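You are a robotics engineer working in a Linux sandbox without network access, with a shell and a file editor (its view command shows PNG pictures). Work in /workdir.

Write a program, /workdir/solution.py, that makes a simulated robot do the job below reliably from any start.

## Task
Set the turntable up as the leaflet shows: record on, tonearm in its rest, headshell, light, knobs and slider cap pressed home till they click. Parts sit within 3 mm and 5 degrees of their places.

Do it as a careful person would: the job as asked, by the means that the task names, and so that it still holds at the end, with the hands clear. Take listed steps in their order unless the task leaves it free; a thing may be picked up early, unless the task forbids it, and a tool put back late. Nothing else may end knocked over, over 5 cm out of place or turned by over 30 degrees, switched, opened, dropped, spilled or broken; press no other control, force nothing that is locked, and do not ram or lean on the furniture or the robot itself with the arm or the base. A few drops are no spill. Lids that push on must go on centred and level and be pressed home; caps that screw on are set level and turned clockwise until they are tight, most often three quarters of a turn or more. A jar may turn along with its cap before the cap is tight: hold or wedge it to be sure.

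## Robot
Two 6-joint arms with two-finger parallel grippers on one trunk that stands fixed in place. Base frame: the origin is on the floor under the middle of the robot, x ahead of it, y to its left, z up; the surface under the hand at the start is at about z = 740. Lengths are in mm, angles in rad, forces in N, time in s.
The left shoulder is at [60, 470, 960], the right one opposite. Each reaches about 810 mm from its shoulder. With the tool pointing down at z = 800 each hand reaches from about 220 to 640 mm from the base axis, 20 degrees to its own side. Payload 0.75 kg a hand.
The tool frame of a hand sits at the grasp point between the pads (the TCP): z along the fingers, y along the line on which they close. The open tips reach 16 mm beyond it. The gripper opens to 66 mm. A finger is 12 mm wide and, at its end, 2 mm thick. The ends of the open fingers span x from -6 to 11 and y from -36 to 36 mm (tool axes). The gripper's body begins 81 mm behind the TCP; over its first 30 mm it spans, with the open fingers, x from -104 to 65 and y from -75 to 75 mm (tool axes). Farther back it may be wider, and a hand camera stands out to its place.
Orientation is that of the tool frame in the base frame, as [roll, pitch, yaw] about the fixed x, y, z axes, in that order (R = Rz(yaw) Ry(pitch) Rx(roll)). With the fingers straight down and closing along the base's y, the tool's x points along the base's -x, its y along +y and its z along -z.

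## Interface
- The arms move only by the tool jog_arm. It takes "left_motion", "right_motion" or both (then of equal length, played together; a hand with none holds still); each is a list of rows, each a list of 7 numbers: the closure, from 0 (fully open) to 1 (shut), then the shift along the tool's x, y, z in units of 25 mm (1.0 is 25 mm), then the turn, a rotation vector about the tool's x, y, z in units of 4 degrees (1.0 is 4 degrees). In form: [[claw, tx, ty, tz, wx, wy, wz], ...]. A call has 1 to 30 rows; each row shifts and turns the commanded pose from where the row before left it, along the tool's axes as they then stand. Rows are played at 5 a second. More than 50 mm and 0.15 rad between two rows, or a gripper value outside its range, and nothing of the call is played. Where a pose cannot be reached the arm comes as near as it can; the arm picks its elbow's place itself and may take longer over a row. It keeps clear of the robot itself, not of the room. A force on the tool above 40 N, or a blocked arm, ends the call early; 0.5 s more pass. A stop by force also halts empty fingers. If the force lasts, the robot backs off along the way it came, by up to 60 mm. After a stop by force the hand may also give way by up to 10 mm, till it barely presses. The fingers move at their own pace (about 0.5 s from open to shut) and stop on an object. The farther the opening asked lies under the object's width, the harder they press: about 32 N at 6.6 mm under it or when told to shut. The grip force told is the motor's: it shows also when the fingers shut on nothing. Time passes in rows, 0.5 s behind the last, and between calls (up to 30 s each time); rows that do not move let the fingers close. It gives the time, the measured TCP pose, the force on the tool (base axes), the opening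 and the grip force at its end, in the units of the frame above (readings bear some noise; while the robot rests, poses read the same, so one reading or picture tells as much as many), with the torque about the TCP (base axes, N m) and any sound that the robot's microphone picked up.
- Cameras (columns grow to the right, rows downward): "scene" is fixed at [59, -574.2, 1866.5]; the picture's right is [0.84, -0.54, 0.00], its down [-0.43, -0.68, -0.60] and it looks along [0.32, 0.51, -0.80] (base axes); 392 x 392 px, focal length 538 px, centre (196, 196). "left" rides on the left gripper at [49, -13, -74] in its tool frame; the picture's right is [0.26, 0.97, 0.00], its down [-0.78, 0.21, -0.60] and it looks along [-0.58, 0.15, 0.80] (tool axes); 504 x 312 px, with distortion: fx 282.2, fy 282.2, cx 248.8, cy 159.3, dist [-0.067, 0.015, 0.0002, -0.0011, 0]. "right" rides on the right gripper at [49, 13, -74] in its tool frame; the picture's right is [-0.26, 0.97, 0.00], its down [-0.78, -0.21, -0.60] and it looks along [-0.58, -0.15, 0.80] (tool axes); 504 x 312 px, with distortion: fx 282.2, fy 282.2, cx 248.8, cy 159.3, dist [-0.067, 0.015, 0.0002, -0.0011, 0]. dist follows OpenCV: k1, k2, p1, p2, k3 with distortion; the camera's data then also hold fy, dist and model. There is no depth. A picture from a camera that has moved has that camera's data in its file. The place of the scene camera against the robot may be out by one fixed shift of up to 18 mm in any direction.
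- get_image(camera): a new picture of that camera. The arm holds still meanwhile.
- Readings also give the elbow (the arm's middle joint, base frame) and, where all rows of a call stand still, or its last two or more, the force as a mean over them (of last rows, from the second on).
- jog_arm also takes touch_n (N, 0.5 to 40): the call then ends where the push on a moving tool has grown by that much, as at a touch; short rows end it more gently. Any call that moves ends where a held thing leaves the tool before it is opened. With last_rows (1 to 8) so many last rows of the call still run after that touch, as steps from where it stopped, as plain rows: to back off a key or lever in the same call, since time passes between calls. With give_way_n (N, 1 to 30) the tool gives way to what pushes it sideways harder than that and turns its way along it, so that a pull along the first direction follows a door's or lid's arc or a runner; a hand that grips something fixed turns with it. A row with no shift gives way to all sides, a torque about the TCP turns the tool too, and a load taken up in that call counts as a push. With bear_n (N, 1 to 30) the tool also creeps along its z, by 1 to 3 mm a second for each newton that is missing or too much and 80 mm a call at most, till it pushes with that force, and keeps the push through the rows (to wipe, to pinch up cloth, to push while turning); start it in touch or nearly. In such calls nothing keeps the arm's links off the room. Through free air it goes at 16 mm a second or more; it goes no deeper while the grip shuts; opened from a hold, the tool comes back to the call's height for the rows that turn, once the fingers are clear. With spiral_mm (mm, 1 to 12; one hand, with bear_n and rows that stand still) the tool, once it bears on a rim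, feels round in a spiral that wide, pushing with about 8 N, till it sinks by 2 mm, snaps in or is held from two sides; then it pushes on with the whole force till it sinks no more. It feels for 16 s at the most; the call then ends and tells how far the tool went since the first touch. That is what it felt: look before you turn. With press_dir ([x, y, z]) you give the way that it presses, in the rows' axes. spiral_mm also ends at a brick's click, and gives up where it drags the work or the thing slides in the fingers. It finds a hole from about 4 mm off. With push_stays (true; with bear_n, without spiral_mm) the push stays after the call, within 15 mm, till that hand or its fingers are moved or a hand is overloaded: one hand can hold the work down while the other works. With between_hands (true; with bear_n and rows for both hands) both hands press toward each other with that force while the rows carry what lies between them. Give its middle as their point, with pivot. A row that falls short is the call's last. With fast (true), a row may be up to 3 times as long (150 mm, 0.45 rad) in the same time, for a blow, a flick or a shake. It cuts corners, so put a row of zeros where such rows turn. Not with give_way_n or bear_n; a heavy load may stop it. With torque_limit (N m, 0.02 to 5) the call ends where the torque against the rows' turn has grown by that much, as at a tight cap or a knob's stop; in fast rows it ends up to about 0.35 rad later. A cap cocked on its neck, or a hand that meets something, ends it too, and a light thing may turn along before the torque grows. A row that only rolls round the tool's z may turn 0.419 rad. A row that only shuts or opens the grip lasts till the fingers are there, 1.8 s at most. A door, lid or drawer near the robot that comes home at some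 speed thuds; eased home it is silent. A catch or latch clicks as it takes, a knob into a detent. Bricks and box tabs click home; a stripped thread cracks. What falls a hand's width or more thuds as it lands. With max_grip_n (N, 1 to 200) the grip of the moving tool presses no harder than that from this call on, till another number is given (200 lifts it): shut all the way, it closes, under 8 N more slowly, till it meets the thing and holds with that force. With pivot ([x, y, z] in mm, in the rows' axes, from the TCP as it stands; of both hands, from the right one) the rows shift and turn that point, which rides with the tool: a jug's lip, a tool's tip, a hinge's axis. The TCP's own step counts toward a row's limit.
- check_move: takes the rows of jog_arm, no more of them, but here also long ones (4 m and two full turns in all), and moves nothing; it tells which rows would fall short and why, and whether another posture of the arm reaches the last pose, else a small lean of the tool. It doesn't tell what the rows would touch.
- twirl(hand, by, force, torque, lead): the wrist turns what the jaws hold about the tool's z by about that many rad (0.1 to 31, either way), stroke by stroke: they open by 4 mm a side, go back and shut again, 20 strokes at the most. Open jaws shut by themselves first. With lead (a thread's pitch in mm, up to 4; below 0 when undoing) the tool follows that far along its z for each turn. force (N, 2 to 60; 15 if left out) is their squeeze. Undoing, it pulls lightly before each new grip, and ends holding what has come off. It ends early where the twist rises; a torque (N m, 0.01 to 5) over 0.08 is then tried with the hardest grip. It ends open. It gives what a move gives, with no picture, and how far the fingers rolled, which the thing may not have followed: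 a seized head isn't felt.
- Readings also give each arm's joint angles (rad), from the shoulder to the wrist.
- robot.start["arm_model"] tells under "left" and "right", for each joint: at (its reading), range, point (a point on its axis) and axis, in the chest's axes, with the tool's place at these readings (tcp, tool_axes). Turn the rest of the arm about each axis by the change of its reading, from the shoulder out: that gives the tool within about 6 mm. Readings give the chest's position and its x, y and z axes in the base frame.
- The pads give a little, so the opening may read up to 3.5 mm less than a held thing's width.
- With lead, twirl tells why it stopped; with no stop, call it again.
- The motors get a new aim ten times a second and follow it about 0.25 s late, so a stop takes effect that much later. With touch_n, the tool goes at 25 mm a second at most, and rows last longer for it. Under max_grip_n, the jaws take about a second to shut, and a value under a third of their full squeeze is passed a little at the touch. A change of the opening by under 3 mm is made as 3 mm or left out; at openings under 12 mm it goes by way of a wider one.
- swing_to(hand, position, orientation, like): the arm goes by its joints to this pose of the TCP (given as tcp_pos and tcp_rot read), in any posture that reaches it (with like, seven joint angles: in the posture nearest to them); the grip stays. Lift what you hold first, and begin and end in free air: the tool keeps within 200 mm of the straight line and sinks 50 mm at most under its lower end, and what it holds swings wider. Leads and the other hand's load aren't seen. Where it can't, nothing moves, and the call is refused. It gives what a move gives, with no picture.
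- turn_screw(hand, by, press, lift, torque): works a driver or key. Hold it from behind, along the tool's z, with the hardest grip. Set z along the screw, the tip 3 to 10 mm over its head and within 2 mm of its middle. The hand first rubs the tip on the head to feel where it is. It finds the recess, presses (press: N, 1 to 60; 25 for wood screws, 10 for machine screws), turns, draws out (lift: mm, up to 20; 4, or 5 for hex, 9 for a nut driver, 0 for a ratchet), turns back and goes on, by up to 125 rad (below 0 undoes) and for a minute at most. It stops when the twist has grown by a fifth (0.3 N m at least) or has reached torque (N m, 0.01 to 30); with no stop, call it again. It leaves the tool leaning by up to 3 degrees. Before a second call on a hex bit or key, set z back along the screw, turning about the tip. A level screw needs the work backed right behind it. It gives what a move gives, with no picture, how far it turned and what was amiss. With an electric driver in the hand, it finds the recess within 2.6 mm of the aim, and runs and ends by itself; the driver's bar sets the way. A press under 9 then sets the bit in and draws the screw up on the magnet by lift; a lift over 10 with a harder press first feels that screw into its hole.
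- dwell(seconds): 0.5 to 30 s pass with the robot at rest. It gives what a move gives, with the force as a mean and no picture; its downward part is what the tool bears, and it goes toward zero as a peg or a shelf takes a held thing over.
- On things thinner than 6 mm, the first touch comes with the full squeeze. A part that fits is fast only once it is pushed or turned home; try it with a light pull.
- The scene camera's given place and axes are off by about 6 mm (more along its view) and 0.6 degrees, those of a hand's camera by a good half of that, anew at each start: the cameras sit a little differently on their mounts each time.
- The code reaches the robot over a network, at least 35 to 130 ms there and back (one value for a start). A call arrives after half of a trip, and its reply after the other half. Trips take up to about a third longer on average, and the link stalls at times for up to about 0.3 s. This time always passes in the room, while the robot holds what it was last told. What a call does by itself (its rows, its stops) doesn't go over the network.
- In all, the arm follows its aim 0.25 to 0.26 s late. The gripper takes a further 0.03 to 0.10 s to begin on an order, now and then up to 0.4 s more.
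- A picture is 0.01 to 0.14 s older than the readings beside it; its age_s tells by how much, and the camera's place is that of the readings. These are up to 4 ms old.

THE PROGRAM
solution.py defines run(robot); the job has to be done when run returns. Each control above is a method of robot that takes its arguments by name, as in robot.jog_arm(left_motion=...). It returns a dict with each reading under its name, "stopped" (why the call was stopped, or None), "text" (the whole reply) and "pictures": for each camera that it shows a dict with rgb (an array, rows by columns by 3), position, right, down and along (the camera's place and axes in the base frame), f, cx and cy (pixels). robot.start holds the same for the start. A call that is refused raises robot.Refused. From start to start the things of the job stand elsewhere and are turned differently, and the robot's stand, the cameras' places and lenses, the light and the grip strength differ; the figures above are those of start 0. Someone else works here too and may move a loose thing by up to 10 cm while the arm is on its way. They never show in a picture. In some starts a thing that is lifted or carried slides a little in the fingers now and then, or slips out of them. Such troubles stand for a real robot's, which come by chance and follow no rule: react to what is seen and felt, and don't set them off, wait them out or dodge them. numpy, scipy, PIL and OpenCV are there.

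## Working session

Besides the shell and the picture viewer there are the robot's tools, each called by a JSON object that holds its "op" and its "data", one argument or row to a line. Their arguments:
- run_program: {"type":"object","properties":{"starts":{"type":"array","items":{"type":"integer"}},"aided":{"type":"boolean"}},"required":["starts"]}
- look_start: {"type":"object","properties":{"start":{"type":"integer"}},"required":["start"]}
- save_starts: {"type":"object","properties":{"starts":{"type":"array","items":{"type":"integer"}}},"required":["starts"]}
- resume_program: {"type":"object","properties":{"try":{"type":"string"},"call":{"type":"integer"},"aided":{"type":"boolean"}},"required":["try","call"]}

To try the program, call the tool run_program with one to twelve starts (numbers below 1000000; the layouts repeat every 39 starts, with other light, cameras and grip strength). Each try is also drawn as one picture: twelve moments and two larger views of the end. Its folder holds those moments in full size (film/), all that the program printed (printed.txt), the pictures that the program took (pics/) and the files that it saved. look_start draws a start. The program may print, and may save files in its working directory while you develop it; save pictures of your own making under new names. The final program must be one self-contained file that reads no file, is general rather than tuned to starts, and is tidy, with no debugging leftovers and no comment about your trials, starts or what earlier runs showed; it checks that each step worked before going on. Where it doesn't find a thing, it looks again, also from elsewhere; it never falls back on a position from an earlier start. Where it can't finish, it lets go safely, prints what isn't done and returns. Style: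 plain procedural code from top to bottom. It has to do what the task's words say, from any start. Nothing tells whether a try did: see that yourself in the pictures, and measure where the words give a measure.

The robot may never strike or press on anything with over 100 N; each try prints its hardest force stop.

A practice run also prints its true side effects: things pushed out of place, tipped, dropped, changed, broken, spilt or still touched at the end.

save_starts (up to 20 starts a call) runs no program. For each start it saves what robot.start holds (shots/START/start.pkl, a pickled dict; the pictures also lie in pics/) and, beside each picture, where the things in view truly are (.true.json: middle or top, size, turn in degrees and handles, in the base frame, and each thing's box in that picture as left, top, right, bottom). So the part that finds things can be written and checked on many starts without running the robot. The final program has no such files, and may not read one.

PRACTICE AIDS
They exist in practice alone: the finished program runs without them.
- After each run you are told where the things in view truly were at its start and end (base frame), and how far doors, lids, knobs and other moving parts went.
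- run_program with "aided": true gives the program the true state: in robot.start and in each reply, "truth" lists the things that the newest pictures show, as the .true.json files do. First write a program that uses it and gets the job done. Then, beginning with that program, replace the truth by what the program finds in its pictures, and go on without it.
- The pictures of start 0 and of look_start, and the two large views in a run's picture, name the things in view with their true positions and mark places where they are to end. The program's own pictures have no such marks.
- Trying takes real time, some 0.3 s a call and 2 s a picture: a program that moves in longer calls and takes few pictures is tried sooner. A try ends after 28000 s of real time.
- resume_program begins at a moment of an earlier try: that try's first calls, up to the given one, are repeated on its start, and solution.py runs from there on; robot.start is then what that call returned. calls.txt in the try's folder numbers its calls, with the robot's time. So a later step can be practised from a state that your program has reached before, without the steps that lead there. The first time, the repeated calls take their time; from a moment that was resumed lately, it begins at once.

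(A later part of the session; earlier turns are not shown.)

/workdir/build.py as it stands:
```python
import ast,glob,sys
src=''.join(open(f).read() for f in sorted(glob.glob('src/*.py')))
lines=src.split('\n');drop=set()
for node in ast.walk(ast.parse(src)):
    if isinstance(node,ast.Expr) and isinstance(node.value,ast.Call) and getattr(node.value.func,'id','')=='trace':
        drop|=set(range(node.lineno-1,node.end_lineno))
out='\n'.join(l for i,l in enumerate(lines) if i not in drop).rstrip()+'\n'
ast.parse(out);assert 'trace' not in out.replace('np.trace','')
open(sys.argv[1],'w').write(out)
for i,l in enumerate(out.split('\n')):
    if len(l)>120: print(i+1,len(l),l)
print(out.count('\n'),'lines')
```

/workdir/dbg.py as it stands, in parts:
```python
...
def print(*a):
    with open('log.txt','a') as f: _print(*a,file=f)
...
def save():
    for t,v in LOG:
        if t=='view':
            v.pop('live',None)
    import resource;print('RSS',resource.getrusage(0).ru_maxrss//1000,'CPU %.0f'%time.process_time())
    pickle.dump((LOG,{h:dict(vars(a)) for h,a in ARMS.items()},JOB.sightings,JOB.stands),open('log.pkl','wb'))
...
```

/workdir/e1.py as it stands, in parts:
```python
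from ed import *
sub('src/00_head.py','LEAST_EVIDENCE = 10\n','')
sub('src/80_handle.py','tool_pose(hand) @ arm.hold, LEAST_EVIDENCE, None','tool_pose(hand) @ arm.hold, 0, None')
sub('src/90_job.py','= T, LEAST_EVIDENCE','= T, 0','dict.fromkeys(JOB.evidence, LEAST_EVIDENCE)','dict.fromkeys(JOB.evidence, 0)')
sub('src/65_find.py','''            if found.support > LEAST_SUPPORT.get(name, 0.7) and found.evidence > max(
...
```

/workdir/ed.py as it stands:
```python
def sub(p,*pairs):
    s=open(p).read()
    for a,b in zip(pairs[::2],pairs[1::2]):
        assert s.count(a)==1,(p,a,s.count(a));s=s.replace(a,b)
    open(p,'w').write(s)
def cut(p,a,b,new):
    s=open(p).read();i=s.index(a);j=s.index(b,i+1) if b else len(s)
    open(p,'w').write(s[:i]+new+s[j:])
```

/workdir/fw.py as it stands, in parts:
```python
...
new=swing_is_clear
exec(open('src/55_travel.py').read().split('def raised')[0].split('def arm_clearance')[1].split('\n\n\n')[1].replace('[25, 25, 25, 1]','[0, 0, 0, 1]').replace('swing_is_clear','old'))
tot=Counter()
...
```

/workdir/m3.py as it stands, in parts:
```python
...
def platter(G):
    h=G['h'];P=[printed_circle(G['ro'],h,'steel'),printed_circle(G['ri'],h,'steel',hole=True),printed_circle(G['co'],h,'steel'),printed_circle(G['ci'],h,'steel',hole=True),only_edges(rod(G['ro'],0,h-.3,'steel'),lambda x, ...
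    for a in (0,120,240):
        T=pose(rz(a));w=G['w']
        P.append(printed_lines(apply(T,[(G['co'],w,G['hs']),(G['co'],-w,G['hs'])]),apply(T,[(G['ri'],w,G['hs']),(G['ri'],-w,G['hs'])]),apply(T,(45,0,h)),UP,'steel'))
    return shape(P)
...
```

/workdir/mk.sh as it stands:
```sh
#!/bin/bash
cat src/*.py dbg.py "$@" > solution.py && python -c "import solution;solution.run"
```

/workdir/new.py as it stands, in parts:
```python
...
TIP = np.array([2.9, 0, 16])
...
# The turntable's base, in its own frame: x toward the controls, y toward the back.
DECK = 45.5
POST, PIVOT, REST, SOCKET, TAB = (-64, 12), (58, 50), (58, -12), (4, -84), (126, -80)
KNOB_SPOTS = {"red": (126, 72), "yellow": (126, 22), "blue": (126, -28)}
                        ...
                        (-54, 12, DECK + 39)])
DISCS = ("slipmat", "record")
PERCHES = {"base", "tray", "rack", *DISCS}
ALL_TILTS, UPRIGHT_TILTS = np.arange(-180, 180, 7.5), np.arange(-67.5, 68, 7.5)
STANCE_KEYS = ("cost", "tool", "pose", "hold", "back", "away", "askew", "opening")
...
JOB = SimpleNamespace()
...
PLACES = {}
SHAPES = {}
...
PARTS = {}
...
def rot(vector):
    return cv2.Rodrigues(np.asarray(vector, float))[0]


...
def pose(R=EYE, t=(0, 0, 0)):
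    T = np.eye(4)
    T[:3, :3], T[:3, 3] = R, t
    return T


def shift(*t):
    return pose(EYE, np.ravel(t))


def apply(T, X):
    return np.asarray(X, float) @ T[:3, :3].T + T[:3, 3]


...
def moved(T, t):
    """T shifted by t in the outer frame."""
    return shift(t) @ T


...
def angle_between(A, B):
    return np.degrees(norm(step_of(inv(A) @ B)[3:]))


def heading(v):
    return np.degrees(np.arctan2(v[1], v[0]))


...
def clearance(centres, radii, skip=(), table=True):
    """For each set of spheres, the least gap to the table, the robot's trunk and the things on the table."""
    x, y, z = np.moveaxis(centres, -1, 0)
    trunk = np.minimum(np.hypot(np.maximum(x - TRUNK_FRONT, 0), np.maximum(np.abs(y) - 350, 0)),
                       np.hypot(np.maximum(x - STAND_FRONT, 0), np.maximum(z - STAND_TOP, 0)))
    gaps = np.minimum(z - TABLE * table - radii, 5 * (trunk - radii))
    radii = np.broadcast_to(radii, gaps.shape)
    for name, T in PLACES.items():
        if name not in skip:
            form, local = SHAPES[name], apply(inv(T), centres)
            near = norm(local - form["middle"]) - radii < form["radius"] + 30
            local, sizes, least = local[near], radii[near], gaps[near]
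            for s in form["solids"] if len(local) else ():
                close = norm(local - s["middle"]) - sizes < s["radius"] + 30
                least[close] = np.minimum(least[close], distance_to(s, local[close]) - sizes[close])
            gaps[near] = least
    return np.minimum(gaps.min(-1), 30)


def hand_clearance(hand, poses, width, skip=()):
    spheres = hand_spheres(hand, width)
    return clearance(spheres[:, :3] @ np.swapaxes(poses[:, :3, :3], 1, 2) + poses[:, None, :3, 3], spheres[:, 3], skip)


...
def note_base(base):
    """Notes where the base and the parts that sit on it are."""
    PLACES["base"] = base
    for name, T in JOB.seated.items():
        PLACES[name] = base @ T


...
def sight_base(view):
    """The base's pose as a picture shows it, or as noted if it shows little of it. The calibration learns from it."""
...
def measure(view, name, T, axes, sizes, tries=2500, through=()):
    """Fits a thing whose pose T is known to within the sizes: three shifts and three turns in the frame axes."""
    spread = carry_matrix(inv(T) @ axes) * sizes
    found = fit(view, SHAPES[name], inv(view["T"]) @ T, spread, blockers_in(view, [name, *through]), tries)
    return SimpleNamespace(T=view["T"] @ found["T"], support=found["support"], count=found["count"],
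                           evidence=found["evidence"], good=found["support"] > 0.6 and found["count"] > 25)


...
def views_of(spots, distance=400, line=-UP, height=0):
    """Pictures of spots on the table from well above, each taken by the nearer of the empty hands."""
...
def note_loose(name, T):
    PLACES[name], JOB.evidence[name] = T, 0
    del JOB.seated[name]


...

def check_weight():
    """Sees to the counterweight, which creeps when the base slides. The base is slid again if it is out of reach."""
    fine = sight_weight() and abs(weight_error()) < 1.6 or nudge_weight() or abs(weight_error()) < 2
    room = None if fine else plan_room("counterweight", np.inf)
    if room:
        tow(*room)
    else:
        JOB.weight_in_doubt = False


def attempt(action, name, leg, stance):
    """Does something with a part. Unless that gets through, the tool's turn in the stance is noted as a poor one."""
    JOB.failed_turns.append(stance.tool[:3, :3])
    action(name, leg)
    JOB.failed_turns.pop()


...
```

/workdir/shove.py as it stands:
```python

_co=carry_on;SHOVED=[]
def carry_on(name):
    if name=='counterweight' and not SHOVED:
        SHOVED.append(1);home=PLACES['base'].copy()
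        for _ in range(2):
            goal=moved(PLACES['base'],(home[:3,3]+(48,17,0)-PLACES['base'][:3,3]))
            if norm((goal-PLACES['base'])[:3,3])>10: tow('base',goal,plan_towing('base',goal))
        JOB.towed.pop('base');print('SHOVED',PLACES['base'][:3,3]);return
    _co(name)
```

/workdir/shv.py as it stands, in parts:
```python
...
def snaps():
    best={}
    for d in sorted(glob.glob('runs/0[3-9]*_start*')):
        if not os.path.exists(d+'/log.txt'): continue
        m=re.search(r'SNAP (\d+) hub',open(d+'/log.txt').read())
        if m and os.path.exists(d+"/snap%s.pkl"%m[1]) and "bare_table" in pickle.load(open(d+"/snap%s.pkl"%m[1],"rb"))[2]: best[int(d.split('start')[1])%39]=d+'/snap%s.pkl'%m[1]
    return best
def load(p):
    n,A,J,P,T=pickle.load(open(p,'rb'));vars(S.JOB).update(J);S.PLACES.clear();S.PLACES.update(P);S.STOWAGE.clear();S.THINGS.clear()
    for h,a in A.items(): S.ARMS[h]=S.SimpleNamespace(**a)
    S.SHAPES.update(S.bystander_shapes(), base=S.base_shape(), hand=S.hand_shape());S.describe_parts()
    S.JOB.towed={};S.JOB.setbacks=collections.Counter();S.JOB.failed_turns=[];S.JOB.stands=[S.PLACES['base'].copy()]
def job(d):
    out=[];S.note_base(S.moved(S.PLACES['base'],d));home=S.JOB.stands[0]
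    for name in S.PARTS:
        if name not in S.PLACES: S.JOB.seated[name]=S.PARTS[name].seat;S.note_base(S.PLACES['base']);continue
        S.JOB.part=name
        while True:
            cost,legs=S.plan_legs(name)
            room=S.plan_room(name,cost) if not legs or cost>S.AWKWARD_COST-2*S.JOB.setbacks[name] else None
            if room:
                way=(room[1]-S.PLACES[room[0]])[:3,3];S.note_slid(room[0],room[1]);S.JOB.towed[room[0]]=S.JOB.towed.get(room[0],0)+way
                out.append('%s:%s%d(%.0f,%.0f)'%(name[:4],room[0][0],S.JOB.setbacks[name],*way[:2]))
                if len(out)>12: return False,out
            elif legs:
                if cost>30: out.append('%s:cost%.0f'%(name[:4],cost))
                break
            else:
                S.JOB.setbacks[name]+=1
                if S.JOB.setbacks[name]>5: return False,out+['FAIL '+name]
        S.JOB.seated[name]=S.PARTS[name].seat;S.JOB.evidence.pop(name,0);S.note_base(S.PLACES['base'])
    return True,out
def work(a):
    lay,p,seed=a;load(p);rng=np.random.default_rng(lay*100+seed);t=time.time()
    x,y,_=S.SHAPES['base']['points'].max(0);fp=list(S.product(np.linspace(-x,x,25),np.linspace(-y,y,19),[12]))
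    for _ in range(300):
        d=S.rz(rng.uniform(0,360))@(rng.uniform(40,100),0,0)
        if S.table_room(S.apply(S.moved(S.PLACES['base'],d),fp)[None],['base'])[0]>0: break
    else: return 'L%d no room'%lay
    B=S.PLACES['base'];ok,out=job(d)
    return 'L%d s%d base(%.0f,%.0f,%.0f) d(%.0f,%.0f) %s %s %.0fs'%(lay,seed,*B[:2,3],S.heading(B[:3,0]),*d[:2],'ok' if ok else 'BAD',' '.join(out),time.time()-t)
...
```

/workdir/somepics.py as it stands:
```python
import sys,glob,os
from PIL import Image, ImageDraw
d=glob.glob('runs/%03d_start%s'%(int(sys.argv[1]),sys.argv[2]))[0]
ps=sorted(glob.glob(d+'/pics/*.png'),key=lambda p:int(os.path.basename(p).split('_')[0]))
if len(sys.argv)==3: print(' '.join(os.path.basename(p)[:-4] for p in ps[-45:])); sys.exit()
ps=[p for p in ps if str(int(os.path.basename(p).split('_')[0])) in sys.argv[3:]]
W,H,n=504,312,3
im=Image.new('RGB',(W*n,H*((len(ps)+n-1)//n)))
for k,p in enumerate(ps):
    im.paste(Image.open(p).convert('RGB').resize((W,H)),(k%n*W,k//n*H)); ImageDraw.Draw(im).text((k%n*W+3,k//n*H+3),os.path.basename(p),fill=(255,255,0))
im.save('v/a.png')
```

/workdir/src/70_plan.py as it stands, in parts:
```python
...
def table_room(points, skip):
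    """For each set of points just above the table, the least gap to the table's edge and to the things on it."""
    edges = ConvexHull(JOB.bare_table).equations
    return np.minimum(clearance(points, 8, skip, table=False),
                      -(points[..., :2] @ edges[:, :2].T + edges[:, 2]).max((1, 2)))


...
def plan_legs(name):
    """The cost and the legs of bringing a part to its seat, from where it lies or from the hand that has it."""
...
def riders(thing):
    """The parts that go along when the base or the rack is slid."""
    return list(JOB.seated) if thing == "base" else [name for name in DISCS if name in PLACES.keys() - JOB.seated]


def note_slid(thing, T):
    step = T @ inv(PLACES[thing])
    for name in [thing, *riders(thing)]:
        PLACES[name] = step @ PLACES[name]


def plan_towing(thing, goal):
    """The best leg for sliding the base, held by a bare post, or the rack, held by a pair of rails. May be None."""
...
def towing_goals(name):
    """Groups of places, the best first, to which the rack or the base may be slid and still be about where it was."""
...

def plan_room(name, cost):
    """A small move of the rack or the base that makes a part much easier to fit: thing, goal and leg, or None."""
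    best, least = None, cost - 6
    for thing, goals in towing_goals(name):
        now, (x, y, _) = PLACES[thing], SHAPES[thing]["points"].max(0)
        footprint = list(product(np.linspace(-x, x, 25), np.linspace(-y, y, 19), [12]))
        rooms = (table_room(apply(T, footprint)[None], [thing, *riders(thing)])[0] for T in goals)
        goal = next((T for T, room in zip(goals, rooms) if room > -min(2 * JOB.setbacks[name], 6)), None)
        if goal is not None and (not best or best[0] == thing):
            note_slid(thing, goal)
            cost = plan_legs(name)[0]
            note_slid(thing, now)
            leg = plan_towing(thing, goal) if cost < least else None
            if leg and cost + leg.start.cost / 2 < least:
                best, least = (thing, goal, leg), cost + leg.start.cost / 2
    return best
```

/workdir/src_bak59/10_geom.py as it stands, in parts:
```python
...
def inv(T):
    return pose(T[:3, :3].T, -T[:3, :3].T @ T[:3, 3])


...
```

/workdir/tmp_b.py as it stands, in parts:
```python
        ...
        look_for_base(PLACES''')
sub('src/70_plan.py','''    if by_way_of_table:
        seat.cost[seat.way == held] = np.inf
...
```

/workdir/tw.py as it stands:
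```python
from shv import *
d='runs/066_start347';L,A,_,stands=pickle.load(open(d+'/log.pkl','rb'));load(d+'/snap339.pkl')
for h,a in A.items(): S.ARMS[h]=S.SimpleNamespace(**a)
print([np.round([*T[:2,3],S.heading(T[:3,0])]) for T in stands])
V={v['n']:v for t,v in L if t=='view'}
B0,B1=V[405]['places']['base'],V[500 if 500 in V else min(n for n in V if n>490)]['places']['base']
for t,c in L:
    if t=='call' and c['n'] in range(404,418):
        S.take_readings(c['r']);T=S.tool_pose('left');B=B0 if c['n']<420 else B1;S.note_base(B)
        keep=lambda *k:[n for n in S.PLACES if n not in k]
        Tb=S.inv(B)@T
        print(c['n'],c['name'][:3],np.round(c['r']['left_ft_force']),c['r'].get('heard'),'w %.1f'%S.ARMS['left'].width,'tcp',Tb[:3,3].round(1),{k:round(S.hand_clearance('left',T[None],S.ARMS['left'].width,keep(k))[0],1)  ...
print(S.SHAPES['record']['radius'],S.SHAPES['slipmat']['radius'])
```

View /workdir/v/a.png

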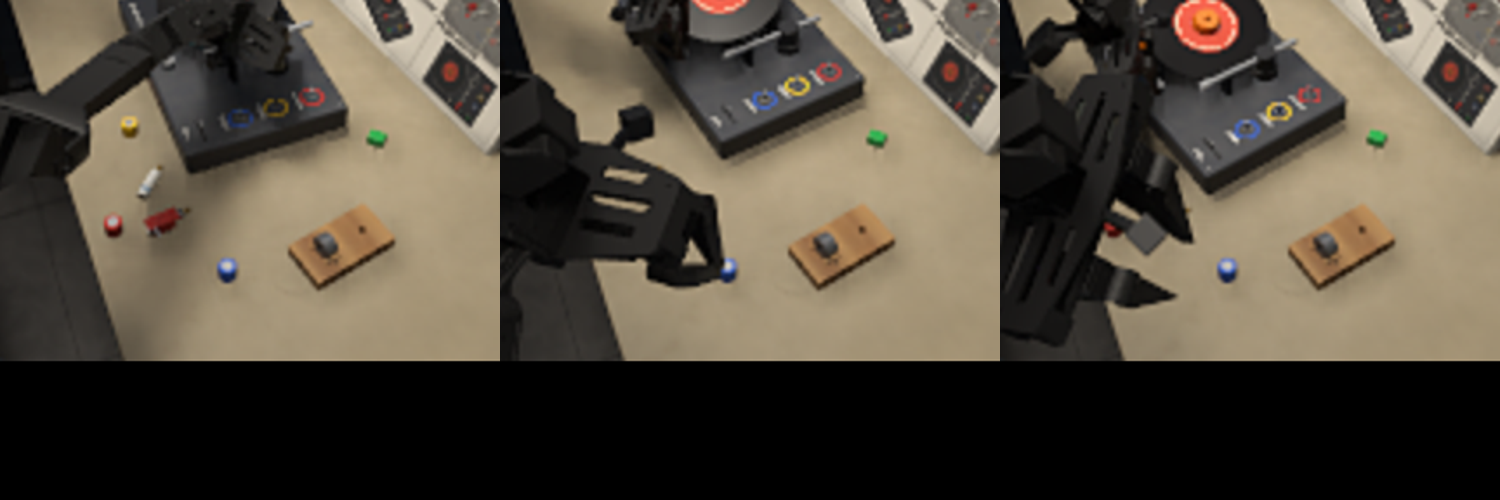

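```bash
cd /workdir; sed -i "s/if t=='call' and/if t=='call' and c['name']!='get_image' and/" tw.py; python tw.py | tail -n +2; python - <<'E'
from PIL import Image
import glob
fs=sorted(glob.glob('runs/066_start347/film/*'));im=[Image.open(f).convert('RGB') for f in fs]
o=Image.new('RGB',(1500,500))
for k,i in enumerate((7,8,9)): o.paste(im[i].crop((190,100,390,300)).resize((500,500),Image.BICUBIC),(500*k,0))
o.save('v/a.png')
E
cat shv.txt
```

```text
404 jog [-1.  0.  2.] None w 33.8 tcp [ -5.9 -95.5 108.9] {'record': np.float64(26.9)}
406 jog [-8.  7.  1.] None w 33.8 tcp [ -0.7 -89.1  85. ] {'record': np.float64(10.9)}
407 jog [ 1. -3.  2.] None w 33.8 tcp [ -1.8 -87.6  82.7] {'record': np.float64(8.4)}
408 jog [ 8. -7. -2.] None w 33.8 tcp [ -3.9 -88.   81. ] {'record': np.float64(7.0)}
409 jog [-4.  5.  1.] None w 33.8 tcp [ -1.9 -88.5  82.1] {'record': np.float64(8.8)}
410 jog [-8.  7.  2.] None w 33.8 tcp [  4.3 -85.4  68.8] {'record': np.float64(4.2)}
411 jog [-1. -0.  2.] None w 33.8 tcp [  2.1 -85.8  64.7] {'record': np.float64(1.9)}
412 jog [ 7. -7. -3.] None w 33.8 tcp [  2.3 -85.2  64.7] {'record': np.float64(1.5)}
413 jog [ 9. -8. -3.] None w 33.8 tcp [  2.3 -85.2  64.7] {'record': np.float64(1.5)}
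414 jog [11. -9. -3.] None w 33.8 tcp [  1.5 -85.8  64.3] {'record': np.float64(1.6)}
415 jog [ 1. -0. -4.] None w 33.8 tcp [  2.3 -84.8  67.4] {'record': np.float64(2.2)}
416 jog [ 2. -4.  0.] None w 17.6 tcp [  2.6 -85.3  67.6] {'record': np.float64(10.1)}
417 jog [ 16. -14.   0.] None w 17.6 tcp [  0.7 -86.7  67.6] {'record': np.float64(10.2)}
87.40572063658078 83.70597350249265
37 layouts
L3 s0 base(520,-38,-92) d(-21,64) ok  5s
L1 s0 base(440,-72,-85) d(-37,31) ok  21s
L8 s0 base(499,30,-96) d(-22,34) ok  6s
L5 s0 base(556,21,96) d(-50,22) ok slip:b0(28,-28) 26s
L9 s0 base(439,14,-86) d(43,1) ok  13s
L12 s0 base(413,-77,-90) d(7,42) ok  16s
L15 s0 base(544,-19,-91) d(42,16) ok  5s
L24 s0 base(529,-37,-90) d(-27,42) ok reco:r0(-26,10) 8s
L13 s0 base(420,-34,-91) d(-28,-30) ok  21s
L26 s0 base(582,12,-87) d(-27,35) ok reco:r0(-27,7) coun:b0(-0,-40) 8s
L25 s0 base(446,50,92) d(45,38) ok  15s
```

View /workdir/v/a.png

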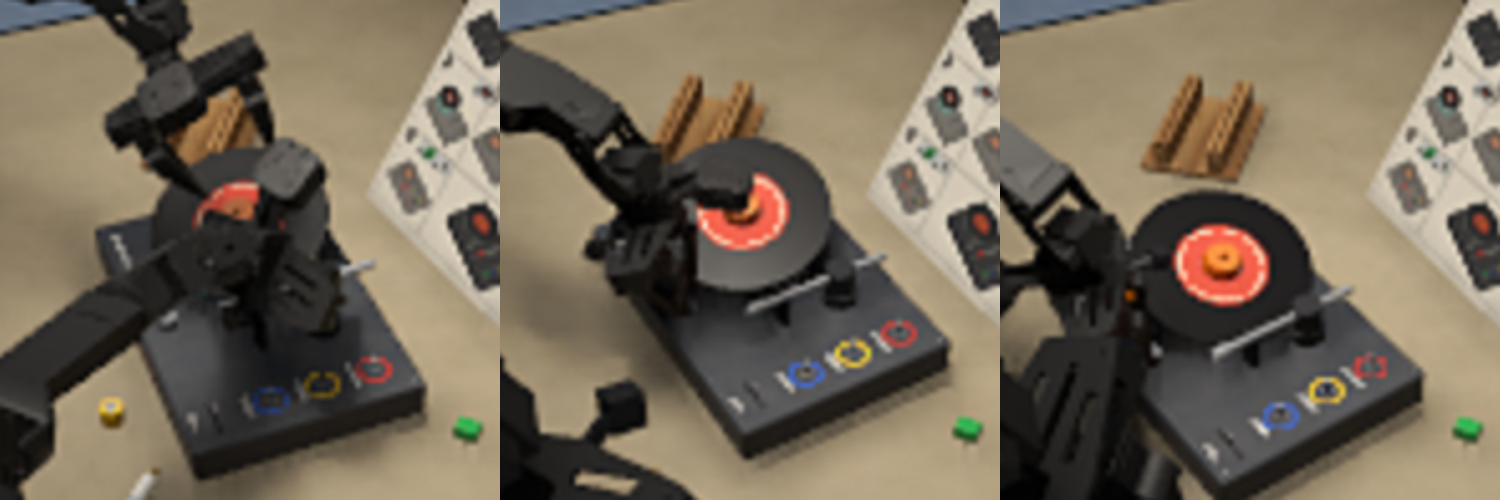

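```bash
cd /workdir; cat shv.txt | tail -n +12; pkill -f shv.py; cp new.py old.py; python - <<'E'
from ed import *
cut('src/70_plan.py','def plan_room(name, cost):',None,'''def towing_end(thing, goal, leg):
    """Where a thing ends that is towed toward the goal. The base swings round the post by which it is pulled."""
    if thing == "rack":
        return goal
    T, step = PLACES["base"], (goal - PLACES["base"])[:3, 3] / 8
    post = apply(inv(T) @ leg.start.tool, TIP) * [1, 1, 0]
    for _ in range(8):
        lever = T[:3, :3] @ post
        turn = np.cross(lever, step) / (lever @ lever + FOOT_SPREAD ** 2)
        T = pose(rot(turn) @ T[:3, :3], T[:3, 3] + step - np.cross(turn, lever))
    return T


def may_stand(thing, T, squeeze):
    """Whether the rack or the base has room at T, give or take the squeeze, and faces about as it first did."""
    x, y, _ = SHAPES[thing]["points"].max(0)
    footprint = apply(T, list(product(np.linspace(-x, x, 25), np.linspace(-y, y, 19), [12])))
    return (table_room(footprint[None], [thing, *riders(thing)])[0] > -squeeze
            and (thing == "rack" or angle_between(T, JOB.stands[0]) < 22))


def plan_room(name, cost):
    """A small move of the rack or the base that makes a part much easier to fit: thing, goal and leg, or None."""
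    best, least = None, cost - 6
    for thing, goals in towing_goals(name):
        now = PLACES[thing]
        for goal in goals if not best or best[0] == thing else ():
            leg = plan_towing(thing, goal)
            if leg and may_stand(thing, towing_end(thing, goal, leg), min(2 * JOB.setbacks[name], 6)):
                note_slid(thing, towing_end(thing, goal, leg))
                cost = plan_legs(name)[0] + leg.start.cost / 2
                note_slid(thing, now)
                if cost < least:
                    best, least = (thing, goal, leg), cost
                break
    return best


''')
sub('src/00_head.py','DECK = 45.5\n','DECK, FOOT_SPREAD = 45.5, 126.0\n','DISCS = ("slipmat", "record")\n','DISCS = ("slipmat", "record")\nRECORD_BERTH = 4.0\n')
sub('src/55_travel.py','''            local, sizes, least = local[near], radii[near], gaps[near]
''','''            berth = RECORD_BERTH * (name == "record" and name in JOB.seated)
            local, sizes, least = local[near], radii[near] + berth, gaps[near]
''')
sub('shv.py',"way=(room[1]-S.PLACES[room[0]])[:3,3];S.note_slid(room[0],room[1])","E=S.towing_end(*room);way=(E-S.PLACES[room[0]])[:3,3];tu=S.heading(E[:3,0])-S.heading(S.PLACES[room[0]][:3,0]);S.note_slid(room[0],E)",
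 "out.append('%s:%s%d(%.0f,%.0f)'%(name[:4],room[0][0],S.JOB.setbacks[name],*way[:2]))","out.append('%s:%s%d(%.0f,%.0f,%.0f)'%(name[:4],room[0][0],S.JOB.setbacks[name],*way[:2],tu))")
E
python build.py new.py; cat > berth.py <<'E'
from shv import *
def work2(a):
    lay,p=a;load(p);o='L%d '%lay
    for name in S.PARTS:
        if name in S.PLACES and name in ('tonearm','headshell','light','counterweight'):
            S.JOB.part=name;r=[]
            for b in (0,4):
                S.RECORD_BERTH=b;cost,legs=S.plan_legs(name);S.RECORD_BERTH=0
                if not legs: r.append('inf');break
                e=legs[-1].end;T=e.tool;path=np.array([T@S.shift(0,0,-k) for k in (0,10,24,42)]+[S.moved(T,e.leave)])
                g=S.hand_clearance(legs[-1].hand,path,e.opening,[n for n in S.PLACES if n!='record']).min();r.append('%.1f/g%.0f'%(cost,g))
                if g>14: break
            o+=name[:4]+' '+'>'.join(r)+'  '
        S.JOB.seated[name]=S.PARTS[name].seat;S.note_base(S.PLACES['base'])
    return o
if __name__=='__main__':
    with Pool(2) as P:
        for r in P.imap_unordered(work2,list(snaps().items())): print(r,flush=True)
E
timeout 550 python berth.py; grep -n "^def rot\|^def angle_between" -A4 src/10_geom.py
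```

```text
L25 s0 base(446,50,92) d(45,38) ok  15s
L30 s0 base(610,-46,-87) d(-9,50) ok reco:r0(-27,9) coun:b0(-28,-28) 8s
L27 s0 base(406,-20,-88) d(11,-39) ok  26s
L35 s0 base(565,55,-91) d(61,60) ok reco:r0(-28,5) coun:b3(-89,-88) 18s
L0 s0 base(442,22,-89) d(-33,22) ok  8s
L10 s0 base(540,70,-81) d(-13,41) ok  9s
L14 s0 base(472,-39,92) d(40,24) ok  8s
L11 s0 base(534,140,-87) d(36,-19) ok tone:b0(-28,28) 16s
L19 no room
L6 s0 base(534,-32,-86) d(9,39) ok  4s
2454 lines
L3 tone 6.6/g9>6.8/g9  coun 8.6/g28  head 5.6/g30  ligh 8.7/g16  
L1 tone 6.1/g12>6.1/g12  coun 5.8/g26  head 5.4/g30  ligh 8.8/g16  
L8 tone 7.6/g13>7.6/g13  coun 7.3/g30  head 6.3/g30  ligh 9.0/g25  
L5 tone 12.0/g13>12.0/g13  coun 6.8/g15  head 27.2/g22  ligh 15.6/g10>15.6/g10  
L12 tone 5.4/g12>5.4/g12  coun 5.5/g27  head 6.2/g28  ligh 8.7/g19  
L9 tone 6.3/g10>6.4/g10  coun 6.5/g28  head 5.9/g30  ligh 14.0/g8>14.1/g11  
L15 tone 7.4/g13>7.4/g13  coun 8.0/g30  head 5.9/g30  ligh 9.7/g12>9.7/g12  
L24 tone 7.4/g13>7.4/g13  coun 7.4/g30  head 5.7/g30  ligh 8.4/g16  
L13 tone 5.7/g11>5.8/g11  coun 5.8/g27  head 5.5/g30  ligh 14.4/g8>14.4/g19  
L26 tone 10.5/g13>10.5/g13  coun inf  head 6.7/g30  ligh 8.5/g16  
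L25 tone 10.9/g11>11.0/g11  coun 6.3/g11>6.4/g11  head 19.9/g30  ligh 9.2/g11>9.3/g11  
L30 tone 9.9/g13>9.9/g13  coun inf  head 6.3/g30  ligh 8.5/g26  
L35 tone 10.6/g11>10.7/g11  coun inf  head 7.7/g30  ligh 8.9/g26  
L0 tone 6.7/g13>6.7/g13  coun 6.5/g28  head 5.6/g30  ligh 21.6/g11>23.0/g12  
L27 tone 5.6/g11>5.7/g11  coun 5.8/g26  head 5.6/g30  ligh 21.5/g19  
L10 tone 10.7/g11>10.8/g11  coun 40.6/g-0>inf  head 7.2/g30  ligh 8.5/g26  
L14 tone 10.5/g17  coun 5.6/g22  head 16.5/g25  ligh 8.8/g11>8.9/g12  
L11 tone 15.7/g7>15.8/g11  coun 19.9/g10>20.0/g10  head 8.4/g30  ligh 9.3/g21  
L21 tone 7.5/g13>7.5/g13  coun 7.6/g30  head 5.9/g30  ligh 9.6/g16  
L6 tone 7.4/g13>7.4/g13  coun 8.0/g30  head 5.8/g30  ligh 8.5/g16  
L7 tone 6.1/g12>6.1/g12  coun 5.4/g22  head 10.2/g25  ligh 8.6/g11>8.7/g11  
L19 tone 5.8/g10>5.9/g11  coun 6.0/g26  head 5.4/g30  ligh inf  
L17 tone 5.5/g11>5.6/g11  coun 5.6/g26  head 5.5/g30  ligh 8.4/g19  
L16 tone 8.1/g12>8.1/g12  coun 5.8/g22  head 15.8/g25  ligh 8.7/g12>8.7/g12  
L18 tone 9.0/g11>9.0/g11  coun 8.6/g30  head 7.2/g30  ligh 9.2/g17  
L22 tone 7.7/g13>7.7/g13  coun 6.3/g29  head 5.5/g30  ligh 8.7/g19  
L20 tone 8.5/g13>8.5/g13  coun 7.8/g30  head 12.0/g30  ligh 8.7/g16  
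L28 tone 6.6/g10>6.7/g10  coun 6.6/g28  head 5.6/g30  ligh 8.6/g19  
L29 tone 6.7/g9>6.9/g9  coun 8.0/g30  head 5.6/g30  ligh 8.2/g26  
L31 tone 7.3/g13>7.3/g13  coun 6.9/g30  head 5.9/g30  ligh 8.5/g16  
L32 tone 6.7/g13>6.7/g13  coun 6.8/g29  head 5.6/g30  ligh 9.0/g19  
L33 tone 8.0/g13>8.0/g13  coun 9.6/g30  head 6.1/g30  ligh 8.4/g16  
L34 tone 6.8/g13>6.8/g13  coun 5.8/g29  head 5.5/g30  ligh 8.5/g19  
L36 tone 7.4/g7>7.5/g13  coun 8.0/g30  head 5.8/g30  ligh 19.9/g26  
L37 tone 9.5/g11>9.5/g11  coun 10.3/g30  head 7.3/g30  ligh 13.8/g19  
L23 tone 6.4/g10>6.5/g10  coun 6.3/g29  head 8.5/g28  ligh 14.2/g11>14.3/g11  
L38 tone 14.1/g7>14.5/g9  coun 20.4/g3>21.3/g6  head 5.9/g30  ligh 9.9/g19  
3:def rot(vector):
4-    return cv2.Rodrigues(np.asarray(vector, float))[0]
5-
6-
7-def rx(degrees):
--
66:def angle_between(A, B):
67-    return np.degrees(norm(step_of(inv(A) @ B)[3:]))
68-
69-
70-def heading(v):
```

```bash
cd /workdir; python - <<'E'
from ed import *
sub('shv.py',"    else: return 'L%d no room'%lay\n","    else:\n        if seed>=0: return 'L%d no room'%lay\n    if seed<0: d=np.zeros(3)\n")
sub('src/90_job.py','''def attempt(action''','''def check_record():
    """Looks whether the record still lies on the platter. If it has been knocked off, it is noted as loose."""
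    seat = PARTS["record"].seat
    for view in views_of([apply(PLACES["base"], seat[:3, 3])[:2]], 300, height=DECK):
        T = sight_base(view) @ seat
        found = measure(view, "record", T, T, [1.5, 1.5, 1, 0.02, 0.02, 0.02])
        if found.count > 25 and found.support < 0.4:
            note_loose("record", T)


def attempt(action''','''                check_weight()
                return
''','''                check_weight()
                check_record()
                return
''')
E
python build.py new.py; timeout 570 python shv.py 2 -1 | grep -v "ok  [0-9]"
```

```text
2465 lines
37 layouts
L24 s-1 base(529,-37,-90) d(0,0) ok reco:r0(-26,10,20) cap:b0(-28,20,-6) 43s
L26 s-1 base(582,12,-87) d(0,0) ok reco:r0(-27,7,20) coun:b0(-17,-30,-5) 16s
L25 s-1 base(446,50,92) d(0,0) ok slip:b0(22,-9,-8) 42s
L30 s-1 base(610,-46,-87) d(0,0) ok reco:r0(-27,9,20) coun:b0(-21,-4,-9) 14smultiprocessing.pool.RemoteTraceback: 
"""
Traceback (most recent call last):
  File "/workdir/shv.py", line 38, in work
    lay,p,seed=a;load(p);rng=np.random.default_rng(lay*100+seed);t=time.time()
                             ~~~~~~~~~~~~~~~~~~~~~^^^^^^^^^^^^^^
  File "numpy/random/_generator.pyx", line 5082, in numpy.random._generator.default_rng
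  File "numpy/random/_pcg64.pyx", line 123, in numpy.random._pcg64.PCG64.__init__
  File "numpy/random/bit_generator.pyx", line 535, in numpy.random.bit_generator.BitGenerator.__init__
  File "numpy/random/bit_generator.pyx", line 315, in numpy.random.bit_generator.SeedSequence.__init__
  File "numpy/random/bit_generator.pyx", line 389, in numpy.random.bit_generator.SeedSequence.get_assembled_entropy
  File "numpy/random/bit_generator.pyx", line 140, in numpy.random.bit_generator._coerce_to_uint32_array
  File "numpy/random/bit_generator.pyx", line 70, in numpy.random.bit_generator._int_to_uint32_array
ValueError: expected non-negative integer
"""

The above exception was the direct cause of the following exception:

Traceback (most recent call last):
  File "/workdir/shv.py", line 51, in <module>
    for r in P.imap_unordered(work,[(l,p,s) for s in map(int,sys.argv[2:]) for l,p in B.items()]): print(r,flush=True)
             ~~~~~~~~~~~~~~~~^^^^^^^^^^^^^^^^^^^^^^^^^^^^^^^^^^^^^^^^^^^^^^^^^^^^^^^^^^^^^^^^^^^^
ValueError: expected non-negative integer
```

```bash
cd /workdir; sed -i 's/default_rng(lay\*100+seed)/default_rng(lay*100+seed+1)/' shv.py; (timeout 2400 python shv.py 2 -1 0 1 > shv.txt 2>&1 &); echo "065_start347 339 8" > resume.txt; ./mk.sh shove.py
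```

```text
(no output)
```

{"op": "resume_program", "data": {
  "try": "065_start347",
  "call": 339,
  "aided": true
}}

```text
start 347: the program ran to its end; ended at 947 s after 234 calls; force stops 0; side effects: none; picture: runs/067_start347/film.png
truly, at the start (base frame, mm): turntable base middle [560.0, 56.0, 780.0], turned -90.0 degrees; spindle hub middle [365.0, 231.0, 761.0], turned 176.0 degrees; platter middle [448.0, 366.0, 747.0], turned 80.0 degrees; slipmat middle [616.0, 376.0, 832.0], turned -105.0 degrees; single adapter middle [393.0, 110.0, 748.0], turned -61.0 degrees; vinyl record middle [672.0, 360.0, 835.0], turned -105.0 degrees; tonearm middle [556.0, -184.0, 753.0], turned -88.0 degrees; counterweight middle [558.0, -274.0, 770.0], turned -79.0 degrees; headshell middle [407.0, -159.0, 749.0], turned -85.0 degrees; target light middle [406.0, -93.0, 747.0], turned -135.0 degrees; red knob middle [344.0, -142.0, 749.0], turned 43.0 degrees; yellow knob middle [405.0, 0.0, 749.0], turned 66.0 degrees; blue knob middle [448.0, -249.0, 749.0], turned 28.0 degrees; slider cap middle [695.0, -137.0, 747.0], turned 39.0 degrees; parts block middle [582.0, -268.0, 750.0], turned -79.0 degrees
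truly, at the end (base frame, mm): turntable base middle [546.0, 41.0, 780.0], turned -96.0 degrees; platter middle [564.0, 104.0, 800.0], turned 154.0 degrees; slipmat middle [543.0, 79.0, 821.0], turned -142.0 degrees; single adapter middle [540.0, 73.0, 828.0], turned -28.0 degrees; vinyl record middle [541.0, 75.0, 821.0], turned -170.0 degrees; tonearm middle [565.0, -19.0, 810.0], turned -96.0 degrees; counterweight middle [617.0, -25.0, 816.0], turned -96.0 degrees; headshell middle [473.0, -9.0, 812.0], turned -96.0 degrees; yellow knob middle [405.0, 0.0, 749.0], turned 66.0 degrees; blue knob middle [448.0, -249.0, 749.0], turned 28.0 degrees; slider cap middle [695.0, -137.0, 747.0], turned 39.0 degrees
```

```bash
cd /workdir; cp final_064.py solution.py; grep -vE "PLAN counterweight inf| v[0-9]+ support" runs/067_start347/log.txt | cut -c1-150 | head -90; ls runs/067_start347/pics/*.png | xargs -n1 basename | tr '\n' ' '
```

```text
SNAP 339 counterweight
 347  569 settled miss [0.3 -0.2 -0.4 0.1 -0.0 0.0]
 348  571 shut width 5.8 wanted 5.9 miss [0.0 -0.2 -0.4 0.1 -0.1 0.1]
 349  572 tow done 1.4 n 2.5 miss [-0.0 0.1 0.3 0.7 -0.8 -0.5] force [-19.6 -15.3 9.5]
 350  574 tow done 6.3 n 2.5 miss [0.0 -0.0 0.3 0.7 -0.6 -0.6] force [-18.9 -13.4 6.1]
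 351  575 tow done 11.6 n 2.5 miss [-0.1 0.3 0.5 0.6 -0.5 -0.4] force [-19.1 -13.9 5.6]
 352  576 tow done 18.1 n 2.5 miss [-0.3 0.9 0.6 0.6 -0.5 -0.3] force [-18.9 -13.7 5.3]
 353  578 tow done 26.7 n 2.5 miss [-0.4 1.2 0.3 0.5 -0.5 -0.2] force [-19.1 -14.1 5.5]
 354  579 tow done 33.1 n 2.5 miss [-0.5 1.5 0.7 0.5 -0.5 -0.2] force [-19.1 -14.7 5.6]
 355  580 tow done 39.8 n 2.5 miss [-0.7 2.0 0.7 0.5 -0.5 -0.1] force [-19.6 -14.7 5.1]
 356  582 tow done 46.9 n 2.5 miss [-0.8 2.2 0.8 0.6 -0.6 -0.1] force [-18.6 -13.9 4.8]
 357  583 tow done 52.1 n 2.5 miss [-0.8 2.3 0.6 0.7 -0.7 -0.3] force [-19.3 -14.8 5.1]
 358  585 tow done 60.6 n 2.5 miss [-1.0 2.7 0.7 0.7 -0.5 -0.1] force [-19.1 -14.8 4.4]
 359  586 tow done 69.6 n 2.5 miss [-1.0 2.9 0.9 0.5 -0.4 0.0] force [-18.5 -14.1 4.4]
 360  588 tow done 77.8 n 2.5 miss [-1.1 3.1 0.7 0.6 -0.5 -0.0] force [-19.6 -15.2 4.7]
 361  589 tow done 86.3 n 2.5 miss [-1.2 3.5 0.8 0.6 -0.6 0.1] force [-19.3 -15.5 4.2]
 362  590 tow done 95.2 n 2.5 miss [-1.3 3.8 0.9 0.6 -0.5 0.0] force [-20.0 -15.7 4.3]
 368  600 towed thing base wanted [48.3 17.4 0.0] way [24.8 13.6 0.0] turn 8.9
 374  609 settled miss [-0.4 -0.0 0.2 0.2 0.0 -0.1]
 375  611 shut width 5.8 wanted 5.9 miss [-0.5 -0.3 0.4 0.1 -0.1 -0.1]
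 376  612 tow done 5.2 n 2.5 miss [0.0 -0.2 0.3 0.3 -0.6 -0.5] force [-18.9 -13.6 8.5]
 377  613 tow done 22.5 n 2.5 miss [0.1 -0.6 0.0 0.0 -0.1 -0.1] force [-14.3 -8.8 4.9]
 378  615 tow done 33.5 n 2.5 miss [0.1 -0.6 0.3 0.0 -0.2 -0.3] force [-19.0 -11.7 5.4]
 379  616 tow done 45.7 n 2.5 miss [0.1 -0.6 0.1 0.0 -0.2 -0.3] force [-18.6 -11.8 5.1]
 380  618 tow done 53.9 n 5.0 miss [0.1 -0.5 0.3 0.0 -0.3 -0.3] force [-19.1 -11.8 4.7]
 381  619 tow done 75.7 n 5.0 miss [-0.1 0.5 0.2 -0.0 -0.2 -0.2] force [-17.5 -9.2 1.9]
 382  620 tow done 98.6 n 5.0 miss [-0.2 1.3 0.1 0.0 -0.0 -0.0] force [-18.4 -9.7 1.5]
 388  630 towed thing base wanted [23.3 3.4 0.0] way [12.4 2.3 0.0] turn 4.6
SHOVED [601.81  69.88 740.  ]
 388  630 SETBACK why Setback('there is no way to bring the counterweight to its place')
 392  643 SETBACK why Setback('there is no way to bring the counterweight to its place')
 395  654 over name tonearm off [0.7 0.0 -0.7] turn 0.8
 398  656 SETBACK why Setback('there is no way to bring the counterweight to its place')
 401  667 PLAN counterweight 21.7 R52/62(cam below)
 410  694 settled miss [-0.0 -0.3 0.1 -0.1 0.1 -0.1]
 411  695 shut width 5.8 wanted 5.9 miss [-0.1 0.1 0.2 0.1 -0.3 -0.0]
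 412  696 tow done 3.1 n 0.0 miss [-0.0 0.2 -0.1 -0.4 0.3 0.7] force [16.3 10.8 -5.7]
 413  698 tow done 6.1 n 0.0 miss [-0.1 0.6 0.2 -0.4 0.2 0.7] force [16.4 10.8 -6.1]
 414  699 tow done 8.7 n 2.5 miss [-0.2 1.0 -0.0 -0.4 0.2 0.7] force [16.3 11.0 -6.2]
 415  701 tow done 12.8 n 2.5 miss [-0.3 1.4 0.1 -0.4 0.3 0.7] force [16.2 8.9 -5.7]
 416  702 tow done 14.9 n 5.0 miss [-0.3 1.7 0.1 -0.2 0.1 0.6] force [14.8 7.8 -6.4]
 417  704 tow done 19.1 n 5.0 miss [-0.4 1.8 -0.1 -0.3 0.1 0.4] force [16.8 8.0 -5.0]
 418  705 tow done 23.4 n 5.0 miss [-0.4 1.9 -0.1 -0.3 0.0 0.4] force [16.3 7.6 -5.1]
 419  706 tow done 27.6 n 5.0 miss [-0.4 1.7 -0.1 -0.3 -0.0 0.5] force [16.9 8.0 -5.1]
 420  708 tow done 30.7 n 5.0 miss [-0.4 1.8 -0.2 -0.2 0.1 0.5] force [16.1 7.6 -5.0]
 421  709 tow done 34.5 n 5.0 miss [-0.4 1.9 0.1 -0.2 0.2 0.4] force [16.2 7.7 -5.3]
 422  710 tow done 38.2 n 5.0 miss [-0.4 1.9 -0.0 -0.2 0.2 0.5] force [16.0 7.4 -5.6]
 423  712 tow done 42.2 n 5.0 miss [-0.3 1.6 -0.2 -0.2 0.1 0.6] force [16.3 7.5 -5.1]
 424  713 tow done 46.0 n 5.0 miss [-0.4 2.0 -0.1 -0.2 0.1 0.6] force [16.0 7.6 -5.2]
 425  715 tow done 50.1 n 5.0 miss [-0.4 1.7 -0.3 -0.2 0.0 0.6] force [15.8 7.5 -5.3]
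 426  716 tow done 55.0 n 5.0 miss [-0.4 1.7 -0.1 -0.2 0.0 0.6] force [15.6 7.4 -5.6]
 427  717 tow done 58.5 n 5.0 miss [-0.4 1.7 -0.1 -0.2 0.1 0.7] force [15.0 7.1 -5.3]
 428  719 tow done 63.4 n 5.0 miss [-0.4 1.9 -0.1 -0.2 0.0 0.7] force [15.1 7.6 -5.3]
 429  720 tow done 68.1 n 5.0 miss [-0.3 1.6 -0.2 -0.1 0.1 0.6] force [15.0 7.5 -5.7]
 430  722 tow done 71.3 n 5.0 miss [-0.3 1.6 -0.2 -0.2 0.1 0.8] force [15.2 7.0 -5.0]
 431  723 tow done 74.3 n 5.0 miss [-0.3 1.5 -0.2 -0.1 0.1 0.5] force [14.3 7.1 -5.7]
 432  724 tow done 78.0 n 5.0 miss [-0.3 1.4 -0.3 -0.1 -0.0 0.3] force [14.7 6.5 -5.8]
 433  726 tow done 81.8 n 5.0 miss [-0.3 1.3 -0.4 -0.1 0.0 0.4] force [14.8 7.0 -5.3]
 434  727 tow done 86.0 n 5.0 miss [-0.2 1.1 -0.2 -0.1 0.0 0.4] force [14.3 7.3 -5.0]
 435  728 tow done 91.0 n 5.0 miss [-0.2 1.0 -0.1 -0.0 -0.0 0.4] force [14.2 7.1 -5.5]
 436  730 tow done 96.0 n 5.0 miss [-0.2 0.8 -0.2 -0.2 0.1 0.3] force [13.9 6.1 -5.2]
 437  731 tow done 98.2 n 7.5 miss [-0.2 0.8 -0.2 -0.2 0.0 0.4] force [14.1 7.6 -5.8]
 443  741 towed thing base wanted [-77.5 -15.9 0.0] way [-40.9 -20.2 0.0] turn -15.6
 443  741 PLAN counterweight 21.0 R45/63(cam below)
 443  741 PLAN counterweight 5.3 R30/48(cam above)
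 443  741 PLAN counterweight 4.2 R30/48(cam above)
 455  769 settled miss [0.3 -0.3 1.3 -0.1 0.1 0.2]
 456  770 shut width 5.8 wanted 5.9 miss [0.3 -0.0 1.3 -0.0 0.0 0.2]
 457  772 tow done 5.0 n 2.5 miss [0.5 -0.6 -0.0 -0.6 0.9 -0.4] force [15.9 15.3 0.1]
 458  773 tow done 15.0 n 2.5 miss [1.3 -1.4 -0.1 -0.6 0.8 -0.1] force [13.7 14.6 -0.2]
 459  775 tow done 28.6 n 2.5 miss [1.8 -1.9 -0.1 -0.5 0.4 -0.1] force [14.7 16.1 0.0]
 460  776 tow done 41.4 n 2.5 miss [2.6 -2.7 -0.2 -0.5 0.7 -0.5] force [14.5 16.7 0.1]
 461  778 tow done 58.5 n 2.5 miss [3.7 -3.9 -0.3 -0.5 0.3 -0.3] force [9.0 10.2 -0.3]
 462  779 tow done 66.9 n 5.0 miss [4.0 -4.2 -0.2 -0.7 0.4 -0.5] force [13.8 16.8 0.1]
 463  780 tow done 86.8 n 5.0 miss [4.3 -4.5 -0.4 -0.5 0.2 -0.6] force [13.8 16.6 -0.3]
 469  790 towed thing base wanted [-17.0 -16.0 0.0] way [-11.5 -11.3 0.0] turn -3.3
 469  790 PLAN counterweight 4.4 R30/48(cam above)
 478  804 settled miss [0.1 -0.3 1.1 0.2 0.0 -0.4]
 479  805 shut width 27.0 wanted 28 miss [-0.6 0.7 0.6 0.4 0.1 -0.2]
 481  807 hold change [0.4 0.3 -0.1 0.2 -1.7 -0.2]
 495  821 hold change [-0.0 0.1 0.2 -0.3 1.7 0.7]
 495  821 host change [-0.5 0.0 -0.5 -0.3 -1.9 -0.1]
 499  827 close miss [-0.6 -3.4 -6.9 -0.6 0.8 0.1]
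 500  829 stuck goal 24.7 left 30.5 miss [0.4 4.3 -4.5 -0.6 0.2 0.9]
 506  845 in left 0.5 miss [-0.5 0.8 0.2 -0.1 -0.5 0.2]
 507  845 hold change [-0.1 -0.1 -0.3 0.5 -1.2 -0.8]
 507  845 host change [0.5 0.1 0.5 0.0 -1.1 -0.8]
 507  845 trim left -0.7
 511  851 result off [0.9 -1.5 0.0] tilt 1.1
     TRUE counterweight [ 0.32 -1.48 -0.3 ] tilt 90 yaw -1
385_right.png 391_right.png 415_left.png 419_right.png 436_left.png 440_right.png 444_left.png 447_right.png 450_right.png 457_right.png 494_left.png 499_right.png 521_left.png 527_right.png 534_right.png 538_right.png 542_left.png 547_left.png 548_right.png 560_right.png 565_right.png 572_right.png 582_right.png 586_right.png 588_right.png 600_left.png 623_right.png 629_scene.png 
```

```bash
cd /workdir; python somepics.py 67 347 419 440 450 457 494 499 521 527 534 538 542 547
```

```text
(no output)
```

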